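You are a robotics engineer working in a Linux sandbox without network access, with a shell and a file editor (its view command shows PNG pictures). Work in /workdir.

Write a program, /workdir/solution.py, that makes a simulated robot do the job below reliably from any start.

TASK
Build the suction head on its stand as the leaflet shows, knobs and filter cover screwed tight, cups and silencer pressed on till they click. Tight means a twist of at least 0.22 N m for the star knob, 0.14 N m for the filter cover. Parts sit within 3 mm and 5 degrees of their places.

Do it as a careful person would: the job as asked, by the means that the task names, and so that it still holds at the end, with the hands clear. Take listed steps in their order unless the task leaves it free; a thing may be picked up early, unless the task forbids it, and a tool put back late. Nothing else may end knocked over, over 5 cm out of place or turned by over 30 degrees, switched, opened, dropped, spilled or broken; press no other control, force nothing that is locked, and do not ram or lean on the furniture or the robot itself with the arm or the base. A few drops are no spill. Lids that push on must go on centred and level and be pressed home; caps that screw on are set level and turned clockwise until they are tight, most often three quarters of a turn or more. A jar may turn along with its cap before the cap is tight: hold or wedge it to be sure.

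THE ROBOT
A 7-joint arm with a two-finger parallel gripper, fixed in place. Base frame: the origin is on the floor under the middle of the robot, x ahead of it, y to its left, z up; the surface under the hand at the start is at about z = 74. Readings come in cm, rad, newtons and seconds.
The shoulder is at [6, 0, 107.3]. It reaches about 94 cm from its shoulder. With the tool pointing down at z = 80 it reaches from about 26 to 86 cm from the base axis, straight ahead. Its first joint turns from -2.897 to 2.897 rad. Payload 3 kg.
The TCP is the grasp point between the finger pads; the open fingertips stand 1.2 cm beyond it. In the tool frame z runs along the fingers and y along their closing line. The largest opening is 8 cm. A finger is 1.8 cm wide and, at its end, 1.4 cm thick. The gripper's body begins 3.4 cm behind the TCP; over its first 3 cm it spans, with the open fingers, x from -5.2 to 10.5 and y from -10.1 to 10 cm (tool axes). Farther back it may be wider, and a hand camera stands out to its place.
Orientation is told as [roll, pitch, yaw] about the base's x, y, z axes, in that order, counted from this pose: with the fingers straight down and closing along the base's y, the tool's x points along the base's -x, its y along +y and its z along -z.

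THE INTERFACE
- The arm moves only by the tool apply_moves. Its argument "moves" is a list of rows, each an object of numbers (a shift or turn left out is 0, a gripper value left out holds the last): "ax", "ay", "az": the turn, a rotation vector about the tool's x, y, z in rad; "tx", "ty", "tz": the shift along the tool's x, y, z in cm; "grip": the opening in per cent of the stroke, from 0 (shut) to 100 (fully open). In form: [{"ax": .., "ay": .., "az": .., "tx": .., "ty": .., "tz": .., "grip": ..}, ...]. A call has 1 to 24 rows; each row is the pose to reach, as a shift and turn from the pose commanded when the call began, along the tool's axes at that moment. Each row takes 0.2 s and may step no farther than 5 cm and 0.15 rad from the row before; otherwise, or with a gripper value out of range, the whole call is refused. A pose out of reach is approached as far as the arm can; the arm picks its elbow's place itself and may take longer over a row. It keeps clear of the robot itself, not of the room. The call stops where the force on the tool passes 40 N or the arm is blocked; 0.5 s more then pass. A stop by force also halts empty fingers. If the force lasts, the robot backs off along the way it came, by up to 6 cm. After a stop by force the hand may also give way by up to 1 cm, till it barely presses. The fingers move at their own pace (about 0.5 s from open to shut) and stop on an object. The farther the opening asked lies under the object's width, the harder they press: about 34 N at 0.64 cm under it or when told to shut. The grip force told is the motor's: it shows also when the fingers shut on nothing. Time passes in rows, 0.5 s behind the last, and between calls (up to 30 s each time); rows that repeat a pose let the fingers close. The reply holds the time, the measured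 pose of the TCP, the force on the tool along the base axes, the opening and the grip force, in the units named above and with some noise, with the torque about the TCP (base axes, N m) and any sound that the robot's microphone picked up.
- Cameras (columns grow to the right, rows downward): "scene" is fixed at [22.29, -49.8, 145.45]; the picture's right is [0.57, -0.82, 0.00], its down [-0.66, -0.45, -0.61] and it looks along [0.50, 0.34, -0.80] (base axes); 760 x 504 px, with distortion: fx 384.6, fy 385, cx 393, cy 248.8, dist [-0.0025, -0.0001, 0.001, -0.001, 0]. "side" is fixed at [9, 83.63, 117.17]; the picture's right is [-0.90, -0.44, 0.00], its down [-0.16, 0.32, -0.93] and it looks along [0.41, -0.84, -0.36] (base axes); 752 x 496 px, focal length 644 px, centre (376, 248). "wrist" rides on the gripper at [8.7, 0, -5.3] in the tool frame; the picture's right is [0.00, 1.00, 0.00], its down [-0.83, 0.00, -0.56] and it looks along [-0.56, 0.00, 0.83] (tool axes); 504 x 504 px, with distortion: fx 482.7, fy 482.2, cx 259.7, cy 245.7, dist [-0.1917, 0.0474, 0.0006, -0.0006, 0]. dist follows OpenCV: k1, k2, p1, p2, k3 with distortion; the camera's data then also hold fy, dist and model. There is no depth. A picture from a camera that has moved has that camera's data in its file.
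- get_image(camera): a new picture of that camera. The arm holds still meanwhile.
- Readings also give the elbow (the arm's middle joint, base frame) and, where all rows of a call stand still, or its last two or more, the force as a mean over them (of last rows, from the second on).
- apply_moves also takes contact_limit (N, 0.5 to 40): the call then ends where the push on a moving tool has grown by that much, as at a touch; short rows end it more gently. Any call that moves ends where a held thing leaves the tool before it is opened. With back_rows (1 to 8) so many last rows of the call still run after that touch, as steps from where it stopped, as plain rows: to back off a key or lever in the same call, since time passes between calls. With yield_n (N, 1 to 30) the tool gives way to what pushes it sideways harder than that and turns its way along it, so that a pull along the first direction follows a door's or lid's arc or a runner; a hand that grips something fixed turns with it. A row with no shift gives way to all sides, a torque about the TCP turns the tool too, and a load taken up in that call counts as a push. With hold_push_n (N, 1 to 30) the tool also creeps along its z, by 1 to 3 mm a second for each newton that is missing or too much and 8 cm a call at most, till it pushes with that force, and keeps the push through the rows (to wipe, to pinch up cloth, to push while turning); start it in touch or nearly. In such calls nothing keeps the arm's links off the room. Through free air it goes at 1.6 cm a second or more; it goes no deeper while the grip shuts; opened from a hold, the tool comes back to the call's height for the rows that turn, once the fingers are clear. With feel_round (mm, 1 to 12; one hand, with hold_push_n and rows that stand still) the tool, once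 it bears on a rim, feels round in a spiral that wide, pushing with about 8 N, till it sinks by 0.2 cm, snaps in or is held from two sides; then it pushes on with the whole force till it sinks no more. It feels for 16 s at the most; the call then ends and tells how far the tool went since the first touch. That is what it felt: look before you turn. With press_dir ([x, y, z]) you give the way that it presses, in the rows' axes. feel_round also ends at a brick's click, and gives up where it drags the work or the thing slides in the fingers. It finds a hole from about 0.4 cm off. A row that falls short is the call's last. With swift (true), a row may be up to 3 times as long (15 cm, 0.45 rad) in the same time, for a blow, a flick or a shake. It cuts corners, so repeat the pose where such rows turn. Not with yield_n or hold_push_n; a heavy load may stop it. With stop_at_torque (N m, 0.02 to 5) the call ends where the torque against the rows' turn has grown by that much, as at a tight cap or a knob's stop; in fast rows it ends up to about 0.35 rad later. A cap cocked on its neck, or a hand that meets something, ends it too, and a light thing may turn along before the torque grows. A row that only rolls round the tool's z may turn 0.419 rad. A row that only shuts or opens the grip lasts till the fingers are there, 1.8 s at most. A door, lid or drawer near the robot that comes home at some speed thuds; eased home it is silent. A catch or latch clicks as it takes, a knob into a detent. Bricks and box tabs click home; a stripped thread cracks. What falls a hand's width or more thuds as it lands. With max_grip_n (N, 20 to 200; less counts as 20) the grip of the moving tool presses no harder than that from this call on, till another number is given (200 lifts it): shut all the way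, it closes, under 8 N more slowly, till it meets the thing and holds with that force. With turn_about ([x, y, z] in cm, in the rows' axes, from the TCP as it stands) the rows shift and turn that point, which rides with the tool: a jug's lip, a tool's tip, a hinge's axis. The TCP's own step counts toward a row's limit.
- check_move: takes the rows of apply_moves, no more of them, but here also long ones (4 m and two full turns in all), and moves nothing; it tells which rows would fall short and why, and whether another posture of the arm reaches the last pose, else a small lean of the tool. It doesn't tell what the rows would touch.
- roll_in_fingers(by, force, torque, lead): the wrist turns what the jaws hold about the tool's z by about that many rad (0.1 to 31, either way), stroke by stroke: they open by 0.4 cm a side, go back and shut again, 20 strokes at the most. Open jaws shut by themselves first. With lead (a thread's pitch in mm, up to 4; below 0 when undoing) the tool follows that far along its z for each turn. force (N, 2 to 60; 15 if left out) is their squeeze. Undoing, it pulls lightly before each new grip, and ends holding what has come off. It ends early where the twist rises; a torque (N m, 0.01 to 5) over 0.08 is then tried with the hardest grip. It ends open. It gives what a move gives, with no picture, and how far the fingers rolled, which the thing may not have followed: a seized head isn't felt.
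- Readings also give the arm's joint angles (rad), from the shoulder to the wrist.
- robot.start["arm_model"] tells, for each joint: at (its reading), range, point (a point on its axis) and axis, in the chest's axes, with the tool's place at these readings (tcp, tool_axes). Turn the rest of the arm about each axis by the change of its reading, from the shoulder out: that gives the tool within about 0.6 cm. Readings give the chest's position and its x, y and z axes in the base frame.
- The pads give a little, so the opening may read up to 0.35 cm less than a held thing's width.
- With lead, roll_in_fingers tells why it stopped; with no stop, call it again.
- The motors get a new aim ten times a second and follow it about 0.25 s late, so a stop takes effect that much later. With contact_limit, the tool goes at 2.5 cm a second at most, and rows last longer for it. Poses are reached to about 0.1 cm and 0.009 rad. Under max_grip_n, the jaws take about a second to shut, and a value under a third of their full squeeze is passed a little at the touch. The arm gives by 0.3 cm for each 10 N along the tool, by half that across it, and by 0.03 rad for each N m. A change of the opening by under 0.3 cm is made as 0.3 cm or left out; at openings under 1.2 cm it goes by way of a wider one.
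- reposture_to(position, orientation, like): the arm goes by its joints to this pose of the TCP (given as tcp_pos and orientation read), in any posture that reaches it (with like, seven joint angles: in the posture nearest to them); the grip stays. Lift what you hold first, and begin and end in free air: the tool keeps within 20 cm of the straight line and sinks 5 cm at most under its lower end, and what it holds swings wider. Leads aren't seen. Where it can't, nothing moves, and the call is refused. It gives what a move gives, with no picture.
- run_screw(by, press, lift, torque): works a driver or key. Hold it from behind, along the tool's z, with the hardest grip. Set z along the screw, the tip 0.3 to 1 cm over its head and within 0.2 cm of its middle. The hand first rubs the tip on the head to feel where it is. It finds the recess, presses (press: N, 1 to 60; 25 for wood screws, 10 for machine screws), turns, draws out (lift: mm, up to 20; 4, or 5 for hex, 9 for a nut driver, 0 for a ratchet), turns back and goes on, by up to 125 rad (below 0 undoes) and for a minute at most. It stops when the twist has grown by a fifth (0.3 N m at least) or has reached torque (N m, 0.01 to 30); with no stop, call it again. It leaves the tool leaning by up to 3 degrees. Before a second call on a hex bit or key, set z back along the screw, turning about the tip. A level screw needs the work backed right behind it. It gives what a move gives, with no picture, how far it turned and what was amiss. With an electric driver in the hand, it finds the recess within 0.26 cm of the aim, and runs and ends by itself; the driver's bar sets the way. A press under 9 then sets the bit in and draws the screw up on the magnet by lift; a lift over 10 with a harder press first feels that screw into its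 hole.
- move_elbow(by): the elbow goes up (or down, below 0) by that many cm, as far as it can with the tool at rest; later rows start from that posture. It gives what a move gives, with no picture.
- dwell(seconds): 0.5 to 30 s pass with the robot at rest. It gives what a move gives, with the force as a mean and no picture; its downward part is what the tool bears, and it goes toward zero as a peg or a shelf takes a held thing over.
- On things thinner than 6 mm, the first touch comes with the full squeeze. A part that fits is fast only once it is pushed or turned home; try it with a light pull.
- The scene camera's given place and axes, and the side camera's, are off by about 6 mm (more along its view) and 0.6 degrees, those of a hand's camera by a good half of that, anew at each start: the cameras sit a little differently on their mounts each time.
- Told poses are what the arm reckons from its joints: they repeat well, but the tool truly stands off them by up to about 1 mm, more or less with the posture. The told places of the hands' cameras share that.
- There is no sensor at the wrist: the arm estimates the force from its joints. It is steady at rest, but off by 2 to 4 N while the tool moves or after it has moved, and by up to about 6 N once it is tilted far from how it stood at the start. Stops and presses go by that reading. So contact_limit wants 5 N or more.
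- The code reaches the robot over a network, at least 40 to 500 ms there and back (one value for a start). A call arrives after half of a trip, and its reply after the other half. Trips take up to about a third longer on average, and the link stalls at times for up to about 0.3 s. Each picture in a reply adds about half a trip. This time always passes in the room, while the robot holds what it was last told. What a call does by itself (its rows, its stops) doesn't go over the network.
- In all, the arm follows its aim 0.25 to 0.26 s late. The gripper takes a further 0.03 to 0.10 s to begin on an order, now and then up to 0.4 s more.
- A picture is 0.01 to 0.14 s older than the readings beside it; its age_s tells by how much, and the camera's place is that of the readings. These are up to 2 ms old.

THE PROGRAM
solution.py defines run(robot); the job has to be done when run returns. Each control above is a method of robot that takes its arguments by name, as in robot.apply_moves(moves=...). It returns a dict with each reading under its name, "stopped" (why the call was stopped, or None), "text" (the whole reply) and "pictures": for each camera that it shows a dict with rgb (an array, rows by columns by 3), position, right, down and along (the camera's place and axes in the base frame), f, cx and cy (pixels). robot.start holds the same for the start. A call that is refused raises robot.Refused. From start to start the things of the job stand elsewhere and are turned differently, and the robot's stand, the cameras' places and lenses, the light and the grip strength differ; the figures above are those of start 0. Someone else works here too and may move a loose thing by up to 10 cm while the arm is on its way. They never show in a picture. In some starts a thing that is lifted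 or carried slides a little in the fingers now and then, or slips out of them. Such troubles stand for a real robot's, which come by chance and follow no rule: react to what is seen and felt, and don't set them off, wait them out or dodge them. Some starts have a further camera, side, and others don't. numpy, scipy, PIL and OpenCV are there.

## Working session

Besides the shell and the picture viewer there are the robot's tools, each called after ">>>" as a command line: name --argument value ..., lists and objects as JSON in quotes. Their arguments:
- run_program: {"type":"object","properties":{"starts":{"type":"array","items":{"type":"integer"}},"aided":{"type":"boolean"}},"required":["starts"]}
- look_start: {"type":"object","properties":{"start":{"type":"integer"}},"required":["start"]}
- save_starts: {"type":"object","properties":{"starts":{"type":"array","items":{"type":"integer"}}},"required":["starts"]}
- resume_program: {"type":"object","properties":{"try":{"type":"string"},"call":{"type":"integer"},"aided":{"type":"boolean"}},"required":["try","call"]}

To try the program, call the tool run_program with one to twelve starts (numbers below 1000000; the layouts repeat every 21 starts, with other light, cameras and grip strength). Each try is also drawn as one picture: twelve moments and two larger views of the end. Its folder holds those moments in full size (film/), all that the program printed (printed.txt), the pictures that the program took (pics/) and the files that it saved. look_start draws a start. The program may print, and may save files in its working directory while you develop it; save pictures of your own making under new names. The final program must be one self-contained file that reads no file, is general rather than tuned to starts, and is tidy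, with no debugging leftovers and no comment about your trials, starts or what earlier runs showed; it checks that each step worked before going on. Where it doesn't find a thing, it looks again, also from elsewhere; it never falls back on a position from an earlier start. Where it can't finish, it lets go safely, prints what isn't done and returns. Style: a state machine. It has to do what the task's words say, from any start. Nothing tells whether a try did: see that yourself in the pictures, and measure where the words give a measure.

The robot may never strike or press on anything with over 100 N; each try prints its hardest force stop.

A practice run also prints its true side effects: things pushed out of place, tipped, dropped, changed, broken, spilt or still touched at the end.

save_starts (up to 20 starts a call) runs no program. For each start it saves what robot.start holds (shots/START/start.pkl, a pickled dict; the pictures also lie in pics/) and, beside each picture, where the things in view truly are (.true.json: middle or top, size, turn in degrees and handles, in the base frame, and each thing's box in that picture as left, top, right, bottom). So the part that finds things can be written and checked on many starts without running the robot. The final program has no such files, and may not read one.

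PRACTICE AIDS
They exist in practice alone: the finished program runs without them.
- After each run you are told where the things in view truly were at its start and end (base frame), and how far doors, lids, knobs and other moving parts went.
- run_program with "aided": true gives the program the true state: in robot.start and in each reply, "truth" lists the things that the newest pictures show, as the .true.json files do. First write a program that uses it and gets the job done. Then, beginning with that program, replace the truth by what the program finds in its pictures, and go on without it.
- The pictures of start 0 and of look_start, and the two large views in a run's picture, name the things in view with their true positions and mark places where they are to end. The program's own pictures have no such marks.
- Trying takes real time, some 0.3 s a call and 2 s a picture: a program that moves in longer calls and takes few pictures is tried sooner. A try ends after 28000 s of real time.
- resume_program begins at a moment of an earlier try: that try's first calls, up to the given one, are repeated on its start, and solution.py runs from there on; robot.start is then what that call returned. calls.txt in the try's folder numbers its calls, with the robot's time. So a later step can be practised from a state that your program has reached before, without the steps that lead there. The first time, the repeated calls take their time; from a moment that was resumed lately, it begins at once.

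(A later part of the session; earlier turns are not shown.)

View /workdir/tmp/o.png

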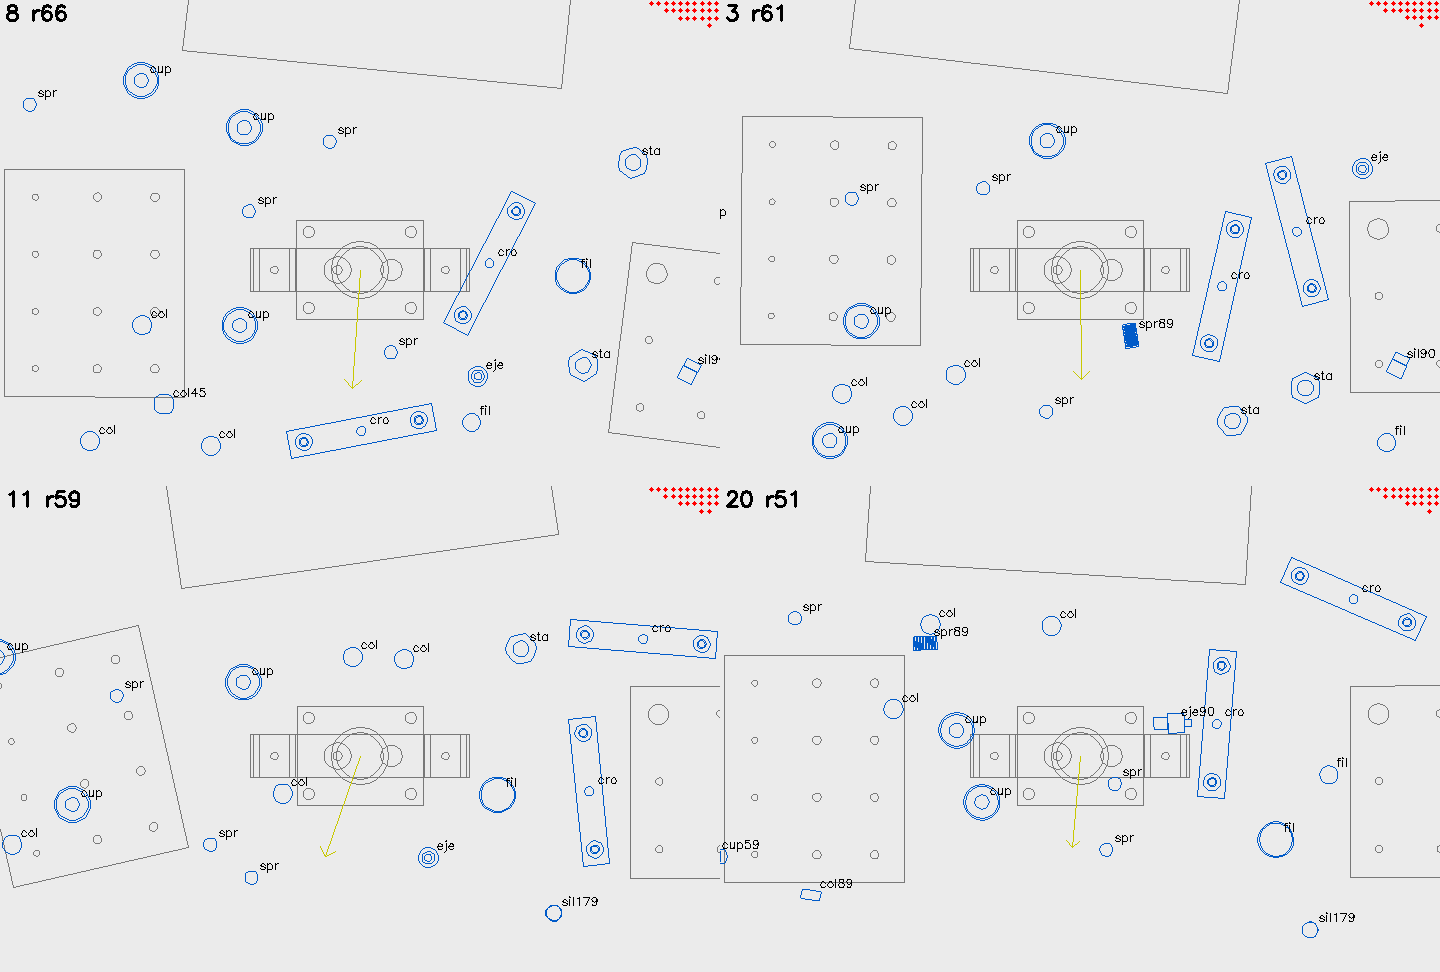

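```bash
cd /workdir; wc -l src/*.py; cat src/a_base.py src/b_kin.py src/c_models.py
```

```text
  289 src/a_base.py
   64 src/b_kin.py
  195 src/c_models.py
  252 src/d_vision.py
  370 src/d_vision2.py
   85 src/e_arm.py
  344 src/f_plan.py
  472 src/g_job.py
 2071 total
import collections
import copy
import functools
import itertools
from dataclasses import dataclass

import cv2
import numpy as np
from scipy import ndimage
from scipy.spatial.transform import Rotation

UP = np.array([0.0, 0.0, 1.0])
TOOL_DOWN = np.diag([-1.0, 1.0, -1.0])


# ---------------------------------------------------------------- geometry

def first(pair):
    return pair[0]


def unit(v):
    v = np.asarray(v, float)
    return v / (np.linalg.norm(v, axis=-1, keepdims=True) + 1e-12)


def turn(rotvec):
    return cv2.Rodrigues(np.array(rotvec, float))[0]


def turn_z(angle):
    return turn([0.0, 0.0, angle])


def rotvec_of(R):
    return Rotation.from_matrix(R).as_rotvec()


def heading(angle):
    return np.array([np.cos(angle), np.sin(angle), 0.0])


def bearing(v):
    return np.arctan2(v[1], v[0])


def wrap(angle, period=2 * np.pi):
    return (angle + period / 2) % period - period / 2


def angle_between(a, b):
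    return np.arccos(np.clip(unit(a) @ unit(b), -1.0, 1.0))


def turn_onto(a, b):
    """The shortest rotation that takes direction a to direction b."""
    axis = np.cross(a, b)
    if np.linalg.norm(axis) < 1e-6:
        axis = np.cross(a, np.eye(3)[np.argmin(np.abs(a))])
    return turn(unit(axis) * angle_between(a, b))


class Pose:
    """A rigid transform: rotation R and position p."""

    def __init__(self, R=None, p=(0.0, 0.0, 0.0)):
        self.R = np.eye(3) if R is None else np.array(R, float)
        self.p = np.array(p, float)

    def __matmul__(self, other):
        return Pose(self.R @ other.R, self.R @ other.p + self.p)

    def __call__(self, points):
        return np.asarray(points, float) @ self.R.T + self.p

    @property
    def inv(self):
        return Pose(self.R.T, -self.R.T @ self.p)

    @property
    def axis(self):
        return self.R[:, 2]

    def shifted(self, shift):
        return Pose(self.R, self.p + shift)

    def nudged(self, x):
        """Shifted by x[:3] and turned about its own origin by x[3:], both in the outer frame."""
        return Pose(turn(x[3:6]) @ self.R, self.p + x[:3])

    def back(self, distance):
        return self.shifted(-distance * self.axis)

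    def turned_about(self, point, R):
        return Pose(R @ self.R, R @ (self.p - point) + point)


# ---------------------------------------------------------------- solids

class Lathe:
    """A solid of revolution about a vertical line through (x, y); section is its (radius, height) outline."""

    CELL = 0.02
    RIM = 1.0

    def __init__(self, section, x=0.0, y=0.0, outlined=True):
        self.section = np.array(section, float)
        self.centre = np.array([x, y, 0.0])
        self.outlined = outlined
        self.radius = self.section[:, 0].max()
        self.low, self.high = self.section[:, 1].min(), self.section[:, 1].max()
        self.corner = np.array([-self.radius - self.RIM, self.low - self.RIM])
        size = np.array([2 * self.radius, self.high - self.low]) + 2 * self.RIM
        solid = np.zeros((size[::-1] / self.CELL).astype(int) + 1, np.uint8)
        for side in (1, -1):
            outline = (self.section * [side, 1] - self.corner) / self.CELL
            cv2.fillPoly(solid, [np.round(outline).astype(np.int32)], 1)
        outside = cv2.distanceTransform(1 - solid, cv2.DIST_L2, 5)
        self.field = (outside - cv2.distanceTransform(solid, cv2.DIST_L2, 5)) * self.CELL

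    def distance(self, points):
        r = np.hypot(points[..., 0] - self.centre[0], points[..., 1] - self.centre[1])
        h = points[..., 2]
        r_in = np.minimum(r, self.radius + self.RIM - self.CELL)
        h_in = np.clip(h, self.low - self.RIM, self.high + self.RIM - self.CELL)
        column = ((r_in - self.corner[0]) / self.CELL + 0.5).astype(int)
        row = ((h_in - self.corner[1]) / self.CELL + 0.5).astype(int)
        return self.field[row, column] + np.hypot(r - r_in, h - h_in)

    def ring(self, r, h, count):
        a = np.arange(count) * 2 * np.pi / count
        return np.stack([r * np.cos(a), r * np.sin(a), np.full(count, h)], 1) + self.centre

    def edges(self, eye):
        """Points and tangents of the rims and of the flanks as seen from eye."""
        points, tangents = [], []
        eye = eye - self.centre
        for r, h in self.section:
            if r > 0.01:
                ring = self.ring(r, h, 12 + 6 * int(r * 3.1))
                points.append(ring)
                tangents.append(unit(np.roll(ring, -1, 0) - np.roll(ring, 1, 0)))
        for (r0, h0), (r1, h1) in zip(self.section, self.section[1:]):
            if h1 - h0 > 0.17 and min(r0, r1) > 0.01:
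                touch = (r0 + (r1 - r0) / (h1 - h0) * (eye[2] - h0)) / (np.hypot(*eye[:2]) + 1e-9)
                for side in (1, -1):
                    out = heading(bearing(eye) + side * np.arccos(np.clip(touch, -1, 1)))
                    line = segment(self.centre + r0 * out + h0 * UP, self.centre + r1 * out + h1 * UP)
                    points.append(line[0])
                    tangents.append(line[1] * (abs(touch) < 1))
        return np.vstack(points), np.vstack(tangents)

    def hulls(self):
        """Convex pieces whose union is the outer form."""
        return [np.vstack([self.ring(r0, h0, 20), self.ring(r1, h1, 20)])
                for (r0, h0), (r1, h1) in zip(self.section, self.section[1:]) if h1 > h0]

    def skin(self, step):
        rings = []
        for a, b in zip(self.section, self.section[1:]):
            for r, h in np.linspace(a, b, int(np.linalg.norm(b - a) / step) + 1, endpoint=False):
                rings.append(self.ring(r, h, int(2 * np.pi * r / step) + 1))
        return np.vstack(rings)


class Star(Lathe):
    """A disc with six lobes."""

    def swell(self, points):
        return 1 + 0.085 * np.cos(6 * np.arctan2(points[..., 1:2], points[..., :1])) * np.array([1, 1, 0])

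    def distance(self, points):
        return super().distance(points / self.swell(points))

    def ring(self, r, h, count):
        points = super().ring(r, h, count)
        return points * self.swell(points)

    def edges(self, eye):
        rims = [self.ring(self.radius, h, 60) for h in (self.low, self.high)]
        return np.vstack(rims), np.vstack([unit(np.roll(rim, -1, 0) - np.roll(rim, 1, 0)) for rim in rims])


class Box:
    """A box along the axes, from corner low to corner high."""

    def __init__(self, low, high, outlined=True):
        self.centre = (np.array(low, float) + high) / 2
        self.half = np.abs(np.array(high, float) - low) / 2
        self.outlined = outlined
        self.corners = self.centre + self.half * np.array(list(itertools.product((-1, 1), repeat=3)))
        lines = [segment(self.corners[i], self.corners[i | bit], 0.4)
                 for i in range(8) for bit in (1, 2, 4) if not i & bit]
        self.lines = tuple(np.vstack(part) for part in zip(*lines))

    def distance(self, points):
        over = [np.abs(points[..., i] - self.centre[i]) - self.half[i] for i in range(3)]
        return np.sqrt(sum(np.maximum(side, 0) ** 2 for side in over)) + np.minimum(np.max(over, axis=0), 0)

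    def edges(self, eye):
        return self.lines

    def hulls(self):
        return [self.corners]

    def skin(self, step):
        ticks = [np.linspace(-h, h, int(np.ceil(2 * h / step)) + 1) for h in self.half]
        grid = np.stack(np.meshgrid(*ticks, indexing="ij"), -1).reshape(-1, 3)
        return grid[(np.abs(grid) > self.half - 1e-6).any(1)] + self.centre


def segment(a, b, step=0.2):
    """Points along a straight line, and its direction at each."""
    a, b = np.array(a, float), np.array(b, float)
    count = max(int(np.linalg.norm(b - a) / step + 0.37), 1)
    return a + np.outer((np.arange(count) + 0.5) / count, b - a), np.tile(unit(b - a), (count, 1))


def rod(r, low, high, x=0.0, y=0.0, bore=0.0, outlined=True):
    section = [(bore, low), (r, low), (r, high), (bore, high), (bore, low)]
    return Lathe(section, x, y, outlined)


class Shape:
    """A union of solids."""

    SIGHT = np.geomspace(0.06, 14.0, 44)

    def __init__(self, *solids):
        self.solids = solids
        self.round = all(type(solid) is Lathe and not solid.centre.any() for solid in solids)
        self.corners = np.vstack(self.hulls())
        self.middle = (self.corners.min(0) + self.corners.max(0)) / 2
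        self.half = self.corners.max(0) - self.middle
        self.radius = np.linalg.norm(self.corners - self.middle, axis=1).max()

    def distance(self, points):
        return np.min([solid.distance(points) for solid in self.solids], axis=0)

    def nearest(self, points, reach):
        """The distance of the nearest of points, or reach if that is less."""
        for i in (2, 0, 1):
            points = points[np.abs(points[:, i] - self.middle[i]) < self.half[i] + reach]
        return self.distance(points).min(initial=reach) if len(points) else reach

    def hidden(self, points, eye):
        ways = unit(eye - points)
        passing = np.linalg.norm(np.cross(self.middle - points, ways), axis=1) < self.radius
        if passing.any():
            sight = points[passing, None] + ways[passing, None] * self.SIGHT[:, None]
            passing[passing] = self.distance(sight).min(1) < -0.03
        return passing

    def seen_from(self, eye, method):
        """A method's point sets for an eye that is rounded, so that they can be kept for the next time."""
        R = turn_z(bearing(eye)) if self.round else np.eye(3)
        eye = (eye - self.middle) @ R
        step = 2.0 ** np.floor(np.log2(np.linalg.norm(eye) / 16))
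        return [points @ R.T for points in method(*(np.round(eye / step) * step + self.middle))]

    def edges(self, eye):
        """Points and tangents of the edges that can be seen from eye."""
        return self.seen_from(eye, self.find_edges)

    def probes(self, eye):
        """Points that lie just inside the outline as seen from eye, and points just outside it."""
        return self.seen_from(eye, self.find_probes)

    @functools.lru_cache(8000)
    def find_edges(self, *eye):
        found = [solid.edges(np.array(eye)) for solid in self.solids if solid.outlined]
        points, tangents = (np.vstack(part) for part in zip(*found))
        seen = tangents.any(1) & ~self.hidden(points, np.array(eye))
        return points[seen], tangents[seen]

    @functools.lru_cache(8000)
    def find_probes(self, *eye):
        points, tangents = self.find_edges(*eye)
        aside = 0.25 * unit(np.cross(tangents, eye - points))
        points = np.vstack([points + aside, points - aside])
        least = self.distance(points[:, None] + unit(eye - points)[:, None] * np.linspace(-4, 4, 60)[:, None]).min(1)
        return [chosen[::len(chosen) // 60 + 1] for chosen in (points[least < -0.08], points[least > 0.17])]

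    def hulls(self):
        return [hull for solid in self.solids for hull in solid.hulls()]

    def skin(self):
        return np.vstack([solid.skin(max(0.4, self.radius / 30)) for solid in self.solids])
# ---------------------------------------------------------------- arm model

def tool_axes(yaw, lean=0.0):
    """Tool axes with the camera facing along yaw; a positive lean lifts the camera and tips the fingers toward it."""
    return turn_z(yaw) @ turn([0.0, lean, 0.0]) @ TOOL_DOWN


def yaw_and_lean(R):
    yaw = bearing(np.cross(R[:, 1], UP))
    return yaw, np.arctan2(-R[:, 2] @ heading(yaw), -R[2, 2])


class Kinematics:
    """Forward and inverse kinematics for many poses at once."""

    MARGIN = 0.1

    def __init__(self, start):
        model = start["arm_model"]
        chest = Pose(np.array(start["chest axes"]).T, start["chest position"])
        self.at = np.array(model["at"])
        self.low, self.high = np.array(model["range"]).T
        self.points = chest(model["point"])
        self.axes = unit(np.array(model["axis"]) @ chest.R.T)
        self.tool = chest @ Pose(Rotation.from_matrix(np.array(model["tool_axes"]).T).as_matrix(), model["tcp"])
        self.shoulder = self.points[0]
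        self.cross = np.cross(np.eye(3), self.axes[:, None])

    def forward(self, q):
        """Tool axes and position, and each joint's point and axis."""
        R, p = np.tile(np.eye(3), (len(q), 1, 1)), np.zeros((len(q), 3))
        points, axes = [], []
        for angle, point, axis, K in zip((q - self.at).T, self.points, self.axes, self.cross):
            points.append(R @ point + p)
            axes.append(R @ axis)
            R = R @ (np.eye(3) + np.sin(angle)[:, None, None] * K + (1 - np.cos(angle))[:, None, None] * (K @ K))
            p = points[-1] - R @ point
        return R @ self.tool.R, R @ self.tool.p + p, np.stack(points, 1), np.stack(axes, 1)

    def easy_posture(self, R, p):
        """Elbow up, the arm in one upright plane with the tool."""
        q = np.tile([0.0, 0.3, 0.0, 1.9, 0.0, 0.9, 0.0], (len(p), 1))
        wrist = p - 20.0 * R[:, :, 2] - self.shoulder
        q[:, 0] = np.arctan2(wrist[:, 1], wrist[:, 0])
        yaw = np.arctan2(-R[:, 0, 1], R[:, 1, 1])
        middle = (self.low[6] + self.high[6]) / 2
        q[:, 6] = wrap(q[:, 0] - yaw - middle) + middle
        return q

    def solve(self, R, p, seed=None, steps=40):
        """Joint angles for these tool poses, and which of them are reached."""
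        q = self.easy_posture(R, p) if seed is None else np.array(seed, float)
        for _ in range(steps):
            R_now, p_now, points, axes = self.forward(q)
            error = np.hstack([(p - p_now) / 30.0, Rotation.from_matrix(R @ R_now.transpose(0, 2, 1)).as_rotvec()])
            if np.abs(error).max() < 1e-4:
                break
            J = np.concatenate([np.cross(axes, p_now[:, None] - points) / 30.0, axes], 2)
            room = np.minimum(q - self.low, self.high - q) - self.MARGIN
            free = J * np.clip(room / 0.3, 0.03, 1.0)[:, :, None]
            step = free @ np.linalg.solve(J.transpose(0, 2, 1) @ free + 1e-3 * np.eye(6), error[:, :, None])
            step = step[:, :, 0] / np.maximum(np.abs(step).max(1) / 0.4, 1.0)
            q = np.clip(q + step, self.low + self.MARGIN, self.high - self.MARGIN)
        return q, np.abs(error).max(1) < 2e-3
# ---------------------------------------------------------------- the things of the job

TABLE_HEIGHT = 74.0
TALLEST = 30.0
STUDS = (-9.5, 9.5)
PLUNGERS = (-6.5, 6.5)
PORT, SPIGOT = -3.5, 2.5
BEAM_TOP = 7.0
BOARD_TOP = 1.0

STAND = Shape(
    Box((-5.5, -7.0, 0.0), (5.5, 7.0, BOARD_TOP)),
    rod(2.6, 0.9, 4.0, outlined=False),
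    rod(3.2, 3.7, 4.6, outlined=False),
    *[rod(0.62, 0.9, 1.55, x, y, outlined=False) for x in (-4.2, 4.2) for y in (-5.7, 5.7)],
    Box((-2.4, -12.2, 4.5), (2.4, 12.2, BEAM_TOP)),
    *[Box((-2.4, y + side * 1.72, 6.6), (2.4, y + side * 2.3, 7.67)) for y in STUDS for side in (-1, 1)],
    *[rod(0.4, 6.6, 9.32, 0.0, y) for y in STUDS],
    rod(1.2, 6.6, 8.67, 0.0, PORT, bore=0.78),
    rod(1.5, 6.6, 7.79, 0.0, SPIGOT),
    rod(0.5, 7.4, 9.1, 0.0, SPIGOT))
TRAYS = (
    Shape(Box((-12.65, -10.0, 0.0), (12.65, 10.0, BOARD_TOP)),
          *[rod(r, 0.9, 1.7, x, y) for x in (-9.5, -3.15, 3.2, 9.55) for y, r in ((6.6, 0.32), (-0.3, 0.47), (-6.7, 0.47))]),
    Shape(Box((-10.65, -6.5, 0.0), (10.65, 6.5, BOARD_TOP)), rod(1.15, 0.9, 2.0, 7.55, 3.35, bore=0.75),
          *[rod(0.4, 0.9, 1.7, x, y) for x, y in ((7.6, -3.5), (0.1, 3.3), (-7.45, 3.3), (-7.45, -3.55))]))
LEAFLET = Shape(Box((0.0, -21.15, 0.0), (0.1, 21.15, 30.9)))
LEAFLET_LEAN = turn([0.0, np.pi / 6, 0.0])


@dataclass(eq=False)
class Kind:
    """A kind of part. Its frame has the origin in the middle of its foot and z up, as it sits in the finished head."""

    name: str
    shape: Shape
    tint: str
    tilts: tuple                # degrees from upright at which it rests on a table
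    band: tuple                 # the heights between which the pads may take it
    hold: float                 # the best height for the TCP
    width: float
    give: float = 0.45          # how much narrower it may read in the grip
    tinted: Shape = None        # the portion that has the tint, if not all of it
    posts: tuple = (0.0,)       # the places along x at which it can be taken
    period: float = 0.0         # the turn after which it looks the same; 0 if it is round
    two_way: bool = False       # either end may point up
    propped: tuple = ()         # tilts at which it can lean on a board's edge

    def fills(self, opening):
        return self.width - self.give < opening < self.width + 0.2


def turned(*section):
    return Shape(Lathe(section))


BAR = Box((-8.2, -1.5, 0.0), (8.2, 1.5, 1.0))
PLUNGER = [(0, 0.9), (0.95, 0.9), (0.95, 1.55), (0.5, 1.55), (0.5, 5.2), (0.38, 5.2), (0.38, 6.15), (0, 6.15)]
EJECTOR = Kind("ejector", turned((0, 0), (0.7, 0), (0.7, 1.55), (1.1, 1.55), (1.1, 3.35), (0.4, 3.35), (0.4, 4.17), (0, 4.17)),
               "golden", (0, 90), (1.55, 3.35), 3.15, 2.2, propped=(70, 110))
FILTER = Kind("filter element", Shape(rod(1.0, 0, 3.0, bore=0.55)), "pale", (0, 90), (0.0, 3.0), 2.2, 2.0, two_way=True, propped=(68,))
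SILENCER = Kind("silencer", turned((0.45, 0), (0.86, 0), (0.86, 0.85), (0.9, 0.85), (0.9, 2.35), (0, 2.35), (0, 1.0), (0.45, 1.0), (0.45, 0)),
                "green", (0, 90, 180), (0.0, 2.35), 1.9, 1.8, propped=(62, 118))
COVER = Kind("filter cover", turned((1.55, 0), (2.0, 0), (2.0, 1.15), (1.84, 1.15), (1.84, 4.25), (0, 4.25), (0, 4.0), (1.55, 4.0), (1.55, 0)),
             "smoky", (0, 93, 180), (1.2, 4.25), 3.4, 3.9, give=0.6, tinted=Shape(rod(1.84, 2.0, 4.25)))
ARM = Kind("cross arm", Shape(BAR, rod(0.5, 1.0, 1.01), *[Lathe(PLUNGER, x) for x in PLUNGERS]),
           "blue", (0, 100), (1.8, 5.2), 4.3, 1.0, tinted=Shape(BAR), posts=PLUNGERS, period=np.pi)
KNOB = Kind("star knob", Shape(rod(0.88, 0, 1.6), Star([(0, 1.6), (1.63, 1.6), (1.63, 2.45), (0, 2.45)])),
            "dark", (0, 65, 180), (1.6, 2.45), 2.6, 3.55, give=0.85, period=np.pi / 3)
SPRING = Kind("spring", turned((0.6, 0), *[(0.73, h) for h in np.linspace(0, 2.6, 17)], (0.6, 2.6), (0.6, 0)),
              "wiry", (0, 90), (0.0, 2.6), 2.1, 1.5, tinted=Shape(rod(0.8, 0, 2.6)), two_way=True, propped=(65,))
COLLAR = Kind("collar", Shape(rod(1.07, 0, 1.0, bore=0.6)), "golden", (0, 90), (0.0, 1.0), 1.35, 2.15, two_way=True, propped=(45,))
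CUP = Kind("cup", turned((0, 0), (0.8, 0), (0.8, 1.0), (1.79, 1.5), (1.05, 2.0), (2.0, 2.68), (0.3, 2.68), (0.3, 2.3), (0, 2.3)),
           "orange", (0, 60, 180), (1.3, 2.7), 2.5, 4.0, give=2.0)


class Thing:
    """A shape at a pose."""

    def __init__(self, shape, pose):
        self.shape, self.pose = shape, pose

    @property
    def middle(self):
        return self.pose(self.shape.middle)

    def at(self, pose):
        moved = copy.copy(self)
        moved.pose = pose
        return moved

    def shifted(self, shift):
        return self.at(self.pose.shifted(shift))

    def placed(self, frame):
        """This thing, given in a frame, in the frame's surroundings."""
        return self.at(frame @ self.pose)

    def distance(self, points):
        return self.shape.distance(self.pose.inv(points))

    def hides(self, points, eye):
        return self.shape.hidden(self.pose.inv(points), self.pose.inv(eye))

    def edges(self, eye):
        points, tangents = self.shape.edges(self.pose.inv(eye))
        return self.pose(points), tangents @ self.pose.R.T

    def skin(self):
        return self.pose(self.shape.skin)

    def off_board(self, points):
        """How far points lie outside the board that this tray or stand has for a foot, as seen from above."""
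        over = np.abs(self.pose.inv(points)) - self.shape.solids[0].half
        return np.maximum(over[..., 0], over[..., 1])


class Part(Thing):
    """One of the parts to be fitted."""

    def __init__(self, kind, pose):
        super().__init__(kind.shape, pose)
        self.kind = kind

    @property
    def tilt(self):
        tilt = angle_between(self.pose.axis, UP)
        return min(tilt, np.pi - tilt) if self.kind.two_way else tilt

    def flipped(self):
        return self.at(self.pose @ Pose().turned_about(self.shape.middle, turn([np.pi, 0.0, 0.0])))

    def probes(self, eye):
        return [self.pose(points) for points in (self.kind.tinted or self.shape).probes(self.pose.inv(eye))]


@dataclass(eq=False)
class Seat:
    """The place of a part on the stand, or on the part in another seat."""

    kind: Kind
    carrier: object             # the seat of the part that carries it, or None for the stand
    x: float
    y: float
    entry: float                # the height of its foot where it begins to go on,
    rest: float                 # where it rests when let go,
    home: float                 # and where it ends
    twist: float = 0.0          # N m that it has to be screwed to
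    clicks: bool = False
    part: Part = None
    turned: float = 0.0         # rad that the part has been screwed on so far
    done: bool = False

    @property
    def fastened(self):
        return bool(self.twist) or self.clicks


def seats_in_order():
    """The leaflet's steps."""
    ejector = Seat(EJECTOR, None, 0.0, PORT, 8.67, 7.05, 7.05)
    arms = [Seat(ARM, None, 0.0, y, 9.32, BEAM_TOP, BEAM_TOP) for y in STUDS]
    plungers = list(itertools.product(arms, PLUNGERS))
    return [ejector,
            Seat(FILTER, None, 0.0, SPIGOT, 9.1, 7.8, 7.8),
            Seat(COVER, None, 0.0, SPIGOT, 10.8, 7.43, BEAM_TOP, twist=0.14),
            Seat(SILENCER, ejector, 0.0, 0.0, 4.17, 3.6, 3.35, clicks=True),
            *arms,
            *[Seat(KNOB, None, 0.0, y, 9.32, 8.92, 8.0, twist=0.22) for y in STUDS],
            *[Seat(SPRING, arm, x, 0.0, 6.15, 1.57, 1.57) for arm, x in plungers],
            *[Seat(COLLAR, arm, x, 0.0, 6.15, 4.2, 4.2) for arm, x in plungers],
            *[Seat(CUP, arm, x, 0.0, 6.15, 5.45, 5.2, clicks=True) for arm, x in plungers]]


# ---------------------------------------------------------------- the hand

FULL_OPENING = 8.0
FINGERTIP = 1.2
LENS = np.array([8.7, 0.0, -5.3])
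SIGHT_LINE = unit([-0.56, 0.0, 0.83])
HAND_BODY = Shape(
    Box((-2.4, -10.4, -7.0), (2.4, 10.4, -3.1)),
    Box((-3.4, -10.6, -16.0), (3.4, 10.6, -5.5)),
    Box((-4.8, -4.8, -21.0), (4.8, 4.8, -9.8)),
    Box((-5.5, -2.0, -9.0), (0.0, 2.0, -4.2)),
    Box((7.2, -1.9, -8.8), (11.3, 1.9, -4.6)),
    Box((0.0, -1.0, -11.0), (8.0, 1.0, -6.6)))


@functools.lru_cache(200)
def fingers(opening):
    """The two fingers at that opening, in the tool frame."""
    steps = ((0.9, 1.4, -0.8, FINGERTIP), (1.0, 2.0, -1.9, -0.8), (1.1, 2.7, -3.6, -1.9))
    return Shape(*[Box((-half, side * opening / 2, back), (half, side * (opening / 2 + thick), front))
                   for side in (-1, 1) for half, thick, back, front in steps])
```

```bash
cd /workdir; cat src/d_vision.py
```

```text
# ---------------------------------------------------------------- pictures

LEAST_LIKENESS = 0.4
COLOURS = {  # the range of hue, and that of saturation
    "blue": (205, 232, 0.42, 2.0), "orange": (3, 29, 0.5, 2.0), "golden": (33, 63, 0.24, 2.0),
    "green": (95, 170, 0.27, 2.0), "smoky": (175, 228, 0.075, 0.42)}


def within(x, low, high, soft):
    """1 where x lies between low and high, falling to 0 over soft."""
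    return np.clip(np.minimum(x - low, high - x) / soft + 0.5, 0.0, 1.0)


def sample(image, uv, method=cv2.INTER_LINEAR):
    """The image at pixels uv, an array of any shape by 2."""
    flat = uv.reshape(-1, 2).astype(np.float32)
    padded = np.resize(flat, (-(-len(flat) // 256) or 1, 256, 2))
    values = cv2.remap(image, padded, None, method)
    return values.reshape(-1, *image.shape[2:])[:len(flat)].reshape(*uv.shape[:-1], *image.shape[2:])


def lattice(reach, step):
    """Offsets in a plane within reach of the origin, the nearest first."""
    ticks = np.arange(-int(reach / step), int(reach / step) + 1) * step
    offsets = np.stack(np.meshgrid(ticks, ticks), -1).reshape(-1, 2)
    lengths = np.linalg.norm(offsets, axis=1)
    return offsets[np.argsort(lengths, kind="stable")[:(lengths <= reach).sum()]]


class Photo:
    """A picture's pixels and what is worked out from them; white is the colour of the bare table."""

    def __init__(self, rgb, white):
        self.rgb = np.asarray(rgb, np.uint8)
        self.white = np.float32(np.median(self.rgb, (0, 1)) if white is None else white)

    @functools.lru_cache(4)
    def hsv(self):
        return cv2.split(cv2.cvtColor(cv2.GaussianBlur(self.rgb / self.white, (0, 0), 0.7), cv2.COLOR_RGB2HSV))

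    @functools.lru_cache(10)
    def slopes(self):
        tone = np.sqrt(self.rgb / self.white + 0.03) * 256
        return cv2.Scharr(tone, -1, 1, 0) / 32, cv2.Scharr(tone, -1, 0, 1) / 32

    @functools.lru_cache(16)
    def grain(self):
        """Cosine and sine of twice the edges' direction, scaled from 0 on plain ground to 1 on a clear edge."""
        du, dv = self.slopes()
        mean = np.full((1, 3), 1 / 3)
        x, y = (cv2.GaussianBlur(cv2.transform(image, mean), (0, 0), 0.7) for image in (du * du - dv * dv, 2 * du * dv))
        scale = cv2.magnitude(x, y) + 12.0
        return cv2.merge([x / scale, y / scale])

    @functools.lru_cache(50)
    def busy(self):
        return cv2.GaussianBlur(cv2.magnitude(*cv2.split(self.grain())), (0, 0), 1.0)

    @functools.lru_cache(50)
    def bare(self):
        """A mask of the wide stretches of plain grey."""
        plain = ((self.busy() < 0.45) & (self.hsv()[1] < 0.13)).astype(np.uint8)
        plain = cv2.morphologyEx(plain, cv2.MORPH_OPEN, np.ones((9, 9)))
        _, labels, stats, _ = cv2.connectedComponentsWithStats(plain)
        return plain & (stats[:, 4] > 6000)[labels]

    @functools.lru_cache(50)
    def tint(self, name):
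        """How well each pixel suits a kind of surface, from 0 to 1."""
        hue, saturation, value = self.hsv()
        if name in COLOURS:
            low, high, least, most = COLOURS[name]
            return within(hue, low, high, 6) * within(saturation, least, most, min(0.6 * least, 0.15))
        grey = within(saturation, -1, 0.2, 0.1)
        if name == "dark":
            return grey * within(value, -1, 0.8, 0.45)
        if name == "pale":
            return grey * (0.15 + 0.85 * within(value / cv2.blur(value, (71, 71)), 1.15, 9, 0.2))
        detail = cv2.GaussianBlur(np.abs(value - cv2.GaussianBlur(value, (0, 0), 1.6)), (0, 0), 1.3)
        return grey * within(detail, 0.028, 9, 0.025)


class View:
    """A photo and the camera that took it."""

    def __init__(self, picture, mount=Pose(), white=None, hand=None):
        axes = np.stack([picture["right"], picture["down"], picture["along"]], 1)
        self.told = Pose(Rotation.from_matrix(axes).as_matrix(), picture["position"])
        self.pose = self.told @ mount
        self.focal = np.array([picture["f"], picture.get("fy", picture["f"])])
        self.middle = np.array([picture["cx"], picture["cy"]])
        self.lens = np.array(picture.get("dist", np.zeros(5)), float)
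        self.photo = Photo(picture["rgb"], white)
        self.open = cv2.erode(1 - self.cover([hand] if hand else []), np.ones((7, 7)), borderValue=0)

    def cover(self, things):
        """A mask of the pixels that the things take up."""
        mask = np.zeros(self.photo.rgb.shape[:2], np.uint8)
        for thing in things:
            for hull in thing.shape.hulls():
                cv2.fillConvexPoly(mask, cv2.convexHull(self.pixels(thing.pose(hull)).astype(np.int32)), 1)
        return mask

    def without(self, things):
        """The same view, blind to what lies on or behind the things."""
        rest = copy.copy(self)
        rest.open = self.open & cv2.erode(1 - self.cover(things), np.ones((5, 5)))
        return rest

    def traced(self, things):
        """A mask of the pixels on and next to the things' edges."""
        mask = np.zeros_like(self.open)
        for thing in things:
            points, tangents = thing.edges(self.pose.p)
            strokes = self.pixels(np.stack([points - 0.3 * tangents, points + 0.3 * tangents], 1))
            cv2.polylines(mask, np.round(strokes).astype(np.int32), False, 1, 8)
        return mask

    def pixels(self, points):
        local = self.pose.inv(points)
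        x, y = np.moveaxis(np.clip(local[..., :2] / np.maximum(local[..., 2:], 0.1), -1.5, 1.5), -1, 0)
        k1, k2, p1, p2, k3 = self.lens
        r2 = x * x + y * y
        gain = 1 + r2 * (k1 + r2 * (k2 + r2 * k3))
        bent = [x * gain + 2 * p1 * x * y + p2 * (r2 + 2 * x * x), y * gain + 2 * p2 * x * y + p1 * (r2 + 2 * y * y)]
        return np.stack(bent, -1) * self.focal + self.middle

    def shows(self, points, blockers=()):
        """Which points are in the picture, and behind neither the fingers nor the blockers."""
        seen = sample(self.open, self.pixels(points), cv2.INTER_NEAREST) > 0
        for blocker in blockers:
            if seen.any():
                seen[seen] = ~blocker.hides(points[seen], self.pose.p)
        return seen

    def point_at(self, uv, height):
        """Where the sight line through a pixel is at that height."""
        flat = cv2.undistortPoints((np.reshape(uv, (1, 1, 2)) - self.middle) / self.focal, np.eye(3), self.lens)
        ray = self.pose.R @ np.append(flat, 1.0)
        return self.pose.p + ray * (height - self.pose.p[2]) / min(ray[2], -0.05)

    def outline(self, points, tangents):
        """The pixels of edge points, and the edges' normals in the picture."""
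        uv = self.pixels(points)
        return uv, unit(self.pixels(points + 0.01 * tangents) - uv)[..., ::-1] * [1, -1]

    def agreement(self, uv, normals):
        """How well the picture's edges run along the given ones, from -1 to 1."""
        grain = sample(self.photo.grain(), uv)
        nu, nv = normals[..., 0], normals[..., 1]
        return grain[..., 0] * (nu * nu - nv * nv) + grain[..., 1] * 2 * nu * nv

    def best_shift(self, uv, normals, reach):
        """The shift in pixels, within reach, that lays these edges on the picture's."""
        shifts = lattice(reach, 1.5)
        few = slice(None, None, len(uv) // 200 + 1)
        return shifts[self.agreement(uv[few] + shifts[:, None], normals[few]).sum(1).argmax()]

    def nearest_edges(self, uv, normals, reach):
        """How many pixels along each normal the picture's edge lies, and how clear it is."""
        steps = np.arange(-reach - 0.5, reach + 0.51, 0.5)
        du, dv = (sample(slope, uv[:, None] + normals[:, None] * steps[:, None], cv2.INTER_CUBIC)
                  for slope in self.photo.slopes())
        nu, nv = normals[:, 0, None, None], normals[:, 1, None, None]
        across, along = np.linalg.norm(du * nu + dv * nv, axis=2), np.linalg.norm(du * nv - dv * nu, axis=2)
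        middle = across[:, 1:-1]
        peak = (middle >= across[:, :-2]) & (middle > across[:, 2:]) & (middle > np.maximum(2 * along[:, 1:-1], 3))
        merit = peak * np.sqrt(np.minimum(middle, 30)) * np.exp(-(steps[1:-1] / reach) ** 2)
        rows, best = np.arange(len(uv)), merit.argmax(1)
        a, b, c = (across[rows, best + i] for i in range(3))
        found = merit[rows, best] > 0
        return found * (steps[best + 1] + 0.25 * (a - c) / np.minimum(a - 2 * b + c, -1e-6)), found * np.minimum(b / 15, 1)

    def edge_gaps(self, thing, reach, blockers=()):
        """A thing's edge points; per point the picture's edge in pixels from it, its weight, and pixels per cm moved."""
        points, tangents = thing.edges(self.pose.p)
        seen = self.shows(points, blockers)
        points, (uv, normals) = points[seen], self.outline(points[seen], tangents[seen])
        shift, near = (self.best_shift(uv, normals, reach), 4) if reach > 6 else (np.zeros(2), reach)
        gaps, clear = self.nearest_edges(uv + shift, normals, near)
        weights = clear / (1 + (4 * gaps / near) ** 2)
        rates = ((self.pixels(points[:, None] + 0.01 * np.eye(3)) - uv[:, None]) * normals[:, None]).sum(2) / 0.01
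        return points, gaps + normals @ shift, weights / (1 + weights.sum() / 60), rates


def fit(thing, views, spread, reaches, blockers=(), axes=np.eye(3)):
    """The thing moved onto its edges in the views; spread is how far it may be off, in cm and rad along axes."""
    basis = np.kron(np.eye(2), axes)
    stiffness = basis @ np.diag(1 / np.square(spread)) @ basis.T
    middle = thing.pose(thing.shape.middle)
    x, moved = np.zeros(6), thing
    for reach in reaches:
        H, g = stiffness.copy(), -stiffness @ x
        for view in views:
            points, gaps, weights, rates = view.edge_gaps(moved, reach, blockers)
            J = np.hstack([rates, np.cross(points - middle - x[:3], rates)])
            H += J.T @ (weights[:, None] * J)
            g += J.T @ (weights * gaps)
        x += np.linalg.solve(H, g)
        moved = thing.at(thing.pose.turned_about(middle, turn(x[3:])).shifted(x[:3]))
    return moved


def calibrate(stand, views, height_spread):
    """The stand, and the wrist camera's offset from its told place, that fit the stand's edges in all views."""
    stiffness = np.diag(1 / np.square([2.0, 2.0, height_spread, 1e-4, 1e-4, 0.1] + [0.3, 0.3, 0.6] + [0.007] * 3))
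    x, moved = np.zeros(12), stand
    for reach in (40, 24, 16, 10, 8, 4, 3, 3, 2, 2, 1.5):
        H, g = stiffness.copy(), -stiffness @ x
        for view in views:
            points, gaps, weights, rates = view.edge_gaps(moved, reach)
            own = rates @ view.pose.R
            J = np.hstack([rates, np.cross(points - moved.pose.p, rates), -own, -np.cross(view.pose.inv(points), own)])
            H += J.T @ (weights[:, None] * J)
            g += J.T @ (weights * gaps)
        x += np.linalg.solve(H, g)
        moved, mount = stand.at(stand.pose.nudged(x[:6])), Pose().nudged(x[6:])
        for view in views:
            view.pose = view.told @ mount
    return moved, mount


def table_colour(stand, views):
    """The colour of the table round the stand."""
    ring = stand.pose([[x, y, 0.0] for x in range(-16, 17) for y in range(-20, 21) if abs(x) > 7])
    return np.median([np.median(sample(view.photo.rgb, view.pixels(ring[view.shows(ring)])), 0) for view in views], 0)


def blobs(mask, least=4):
    """The middles of the mask's patches, largest first."""
    _, _, stats, middles = cv2.connectedComponentsWithStats(mask.astype(np.uint8))
    return [middles[i] for i in 1 + np.argsort(-stats[1:, 4]) if stats[i, 4] >= least]


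def stand_guess(view):
    """The best match for the stand round any brass spot in the picture: (score, pose)."""
    hue, saturation, value = view.photo.hsv()
    points, tangents = STAND.edges(np.array([0.0, 0.0, 200.0]))
    top = points[:, 2] > BEAM_TOP - 0.2
    points, tangents = points[top] - [0.0, SPIGOT, 0.0], tangents[top]
    turns = np.array([turn_z(a) for a in np.arange(0, 2 * np.pi, 0.035)]).transpose(0, 2, 1)
    best = (0.0, Pose())
    for spot in blobs((hue > 30) & (hue < 65) & (saturation > 0.3) & (value > 0.4))[:60]:
        foot = view.point_at(spot, TABLE_HEIGHT + 8.0) - 8.0 * UP
        if 25 < np.hypot(*foot[:2]) < 90:
            uv, normals = view.outline(foot + points @ turns, tangents @ turns)
            for shift in itertools.product((-2, 0, 2), repeat=2):
                scores = view.agreement(uv + shift, normals).mean(1)
                if scores.max() > best[0]:
                    R = turns[scores.argmax()].T
                    best = (scores.max(), Pose(R, view.point_at(spot + shift, TABLE_HEIGHT + 8.0) - R @ [0, SPIGOT, 8.0]))
    return best
```

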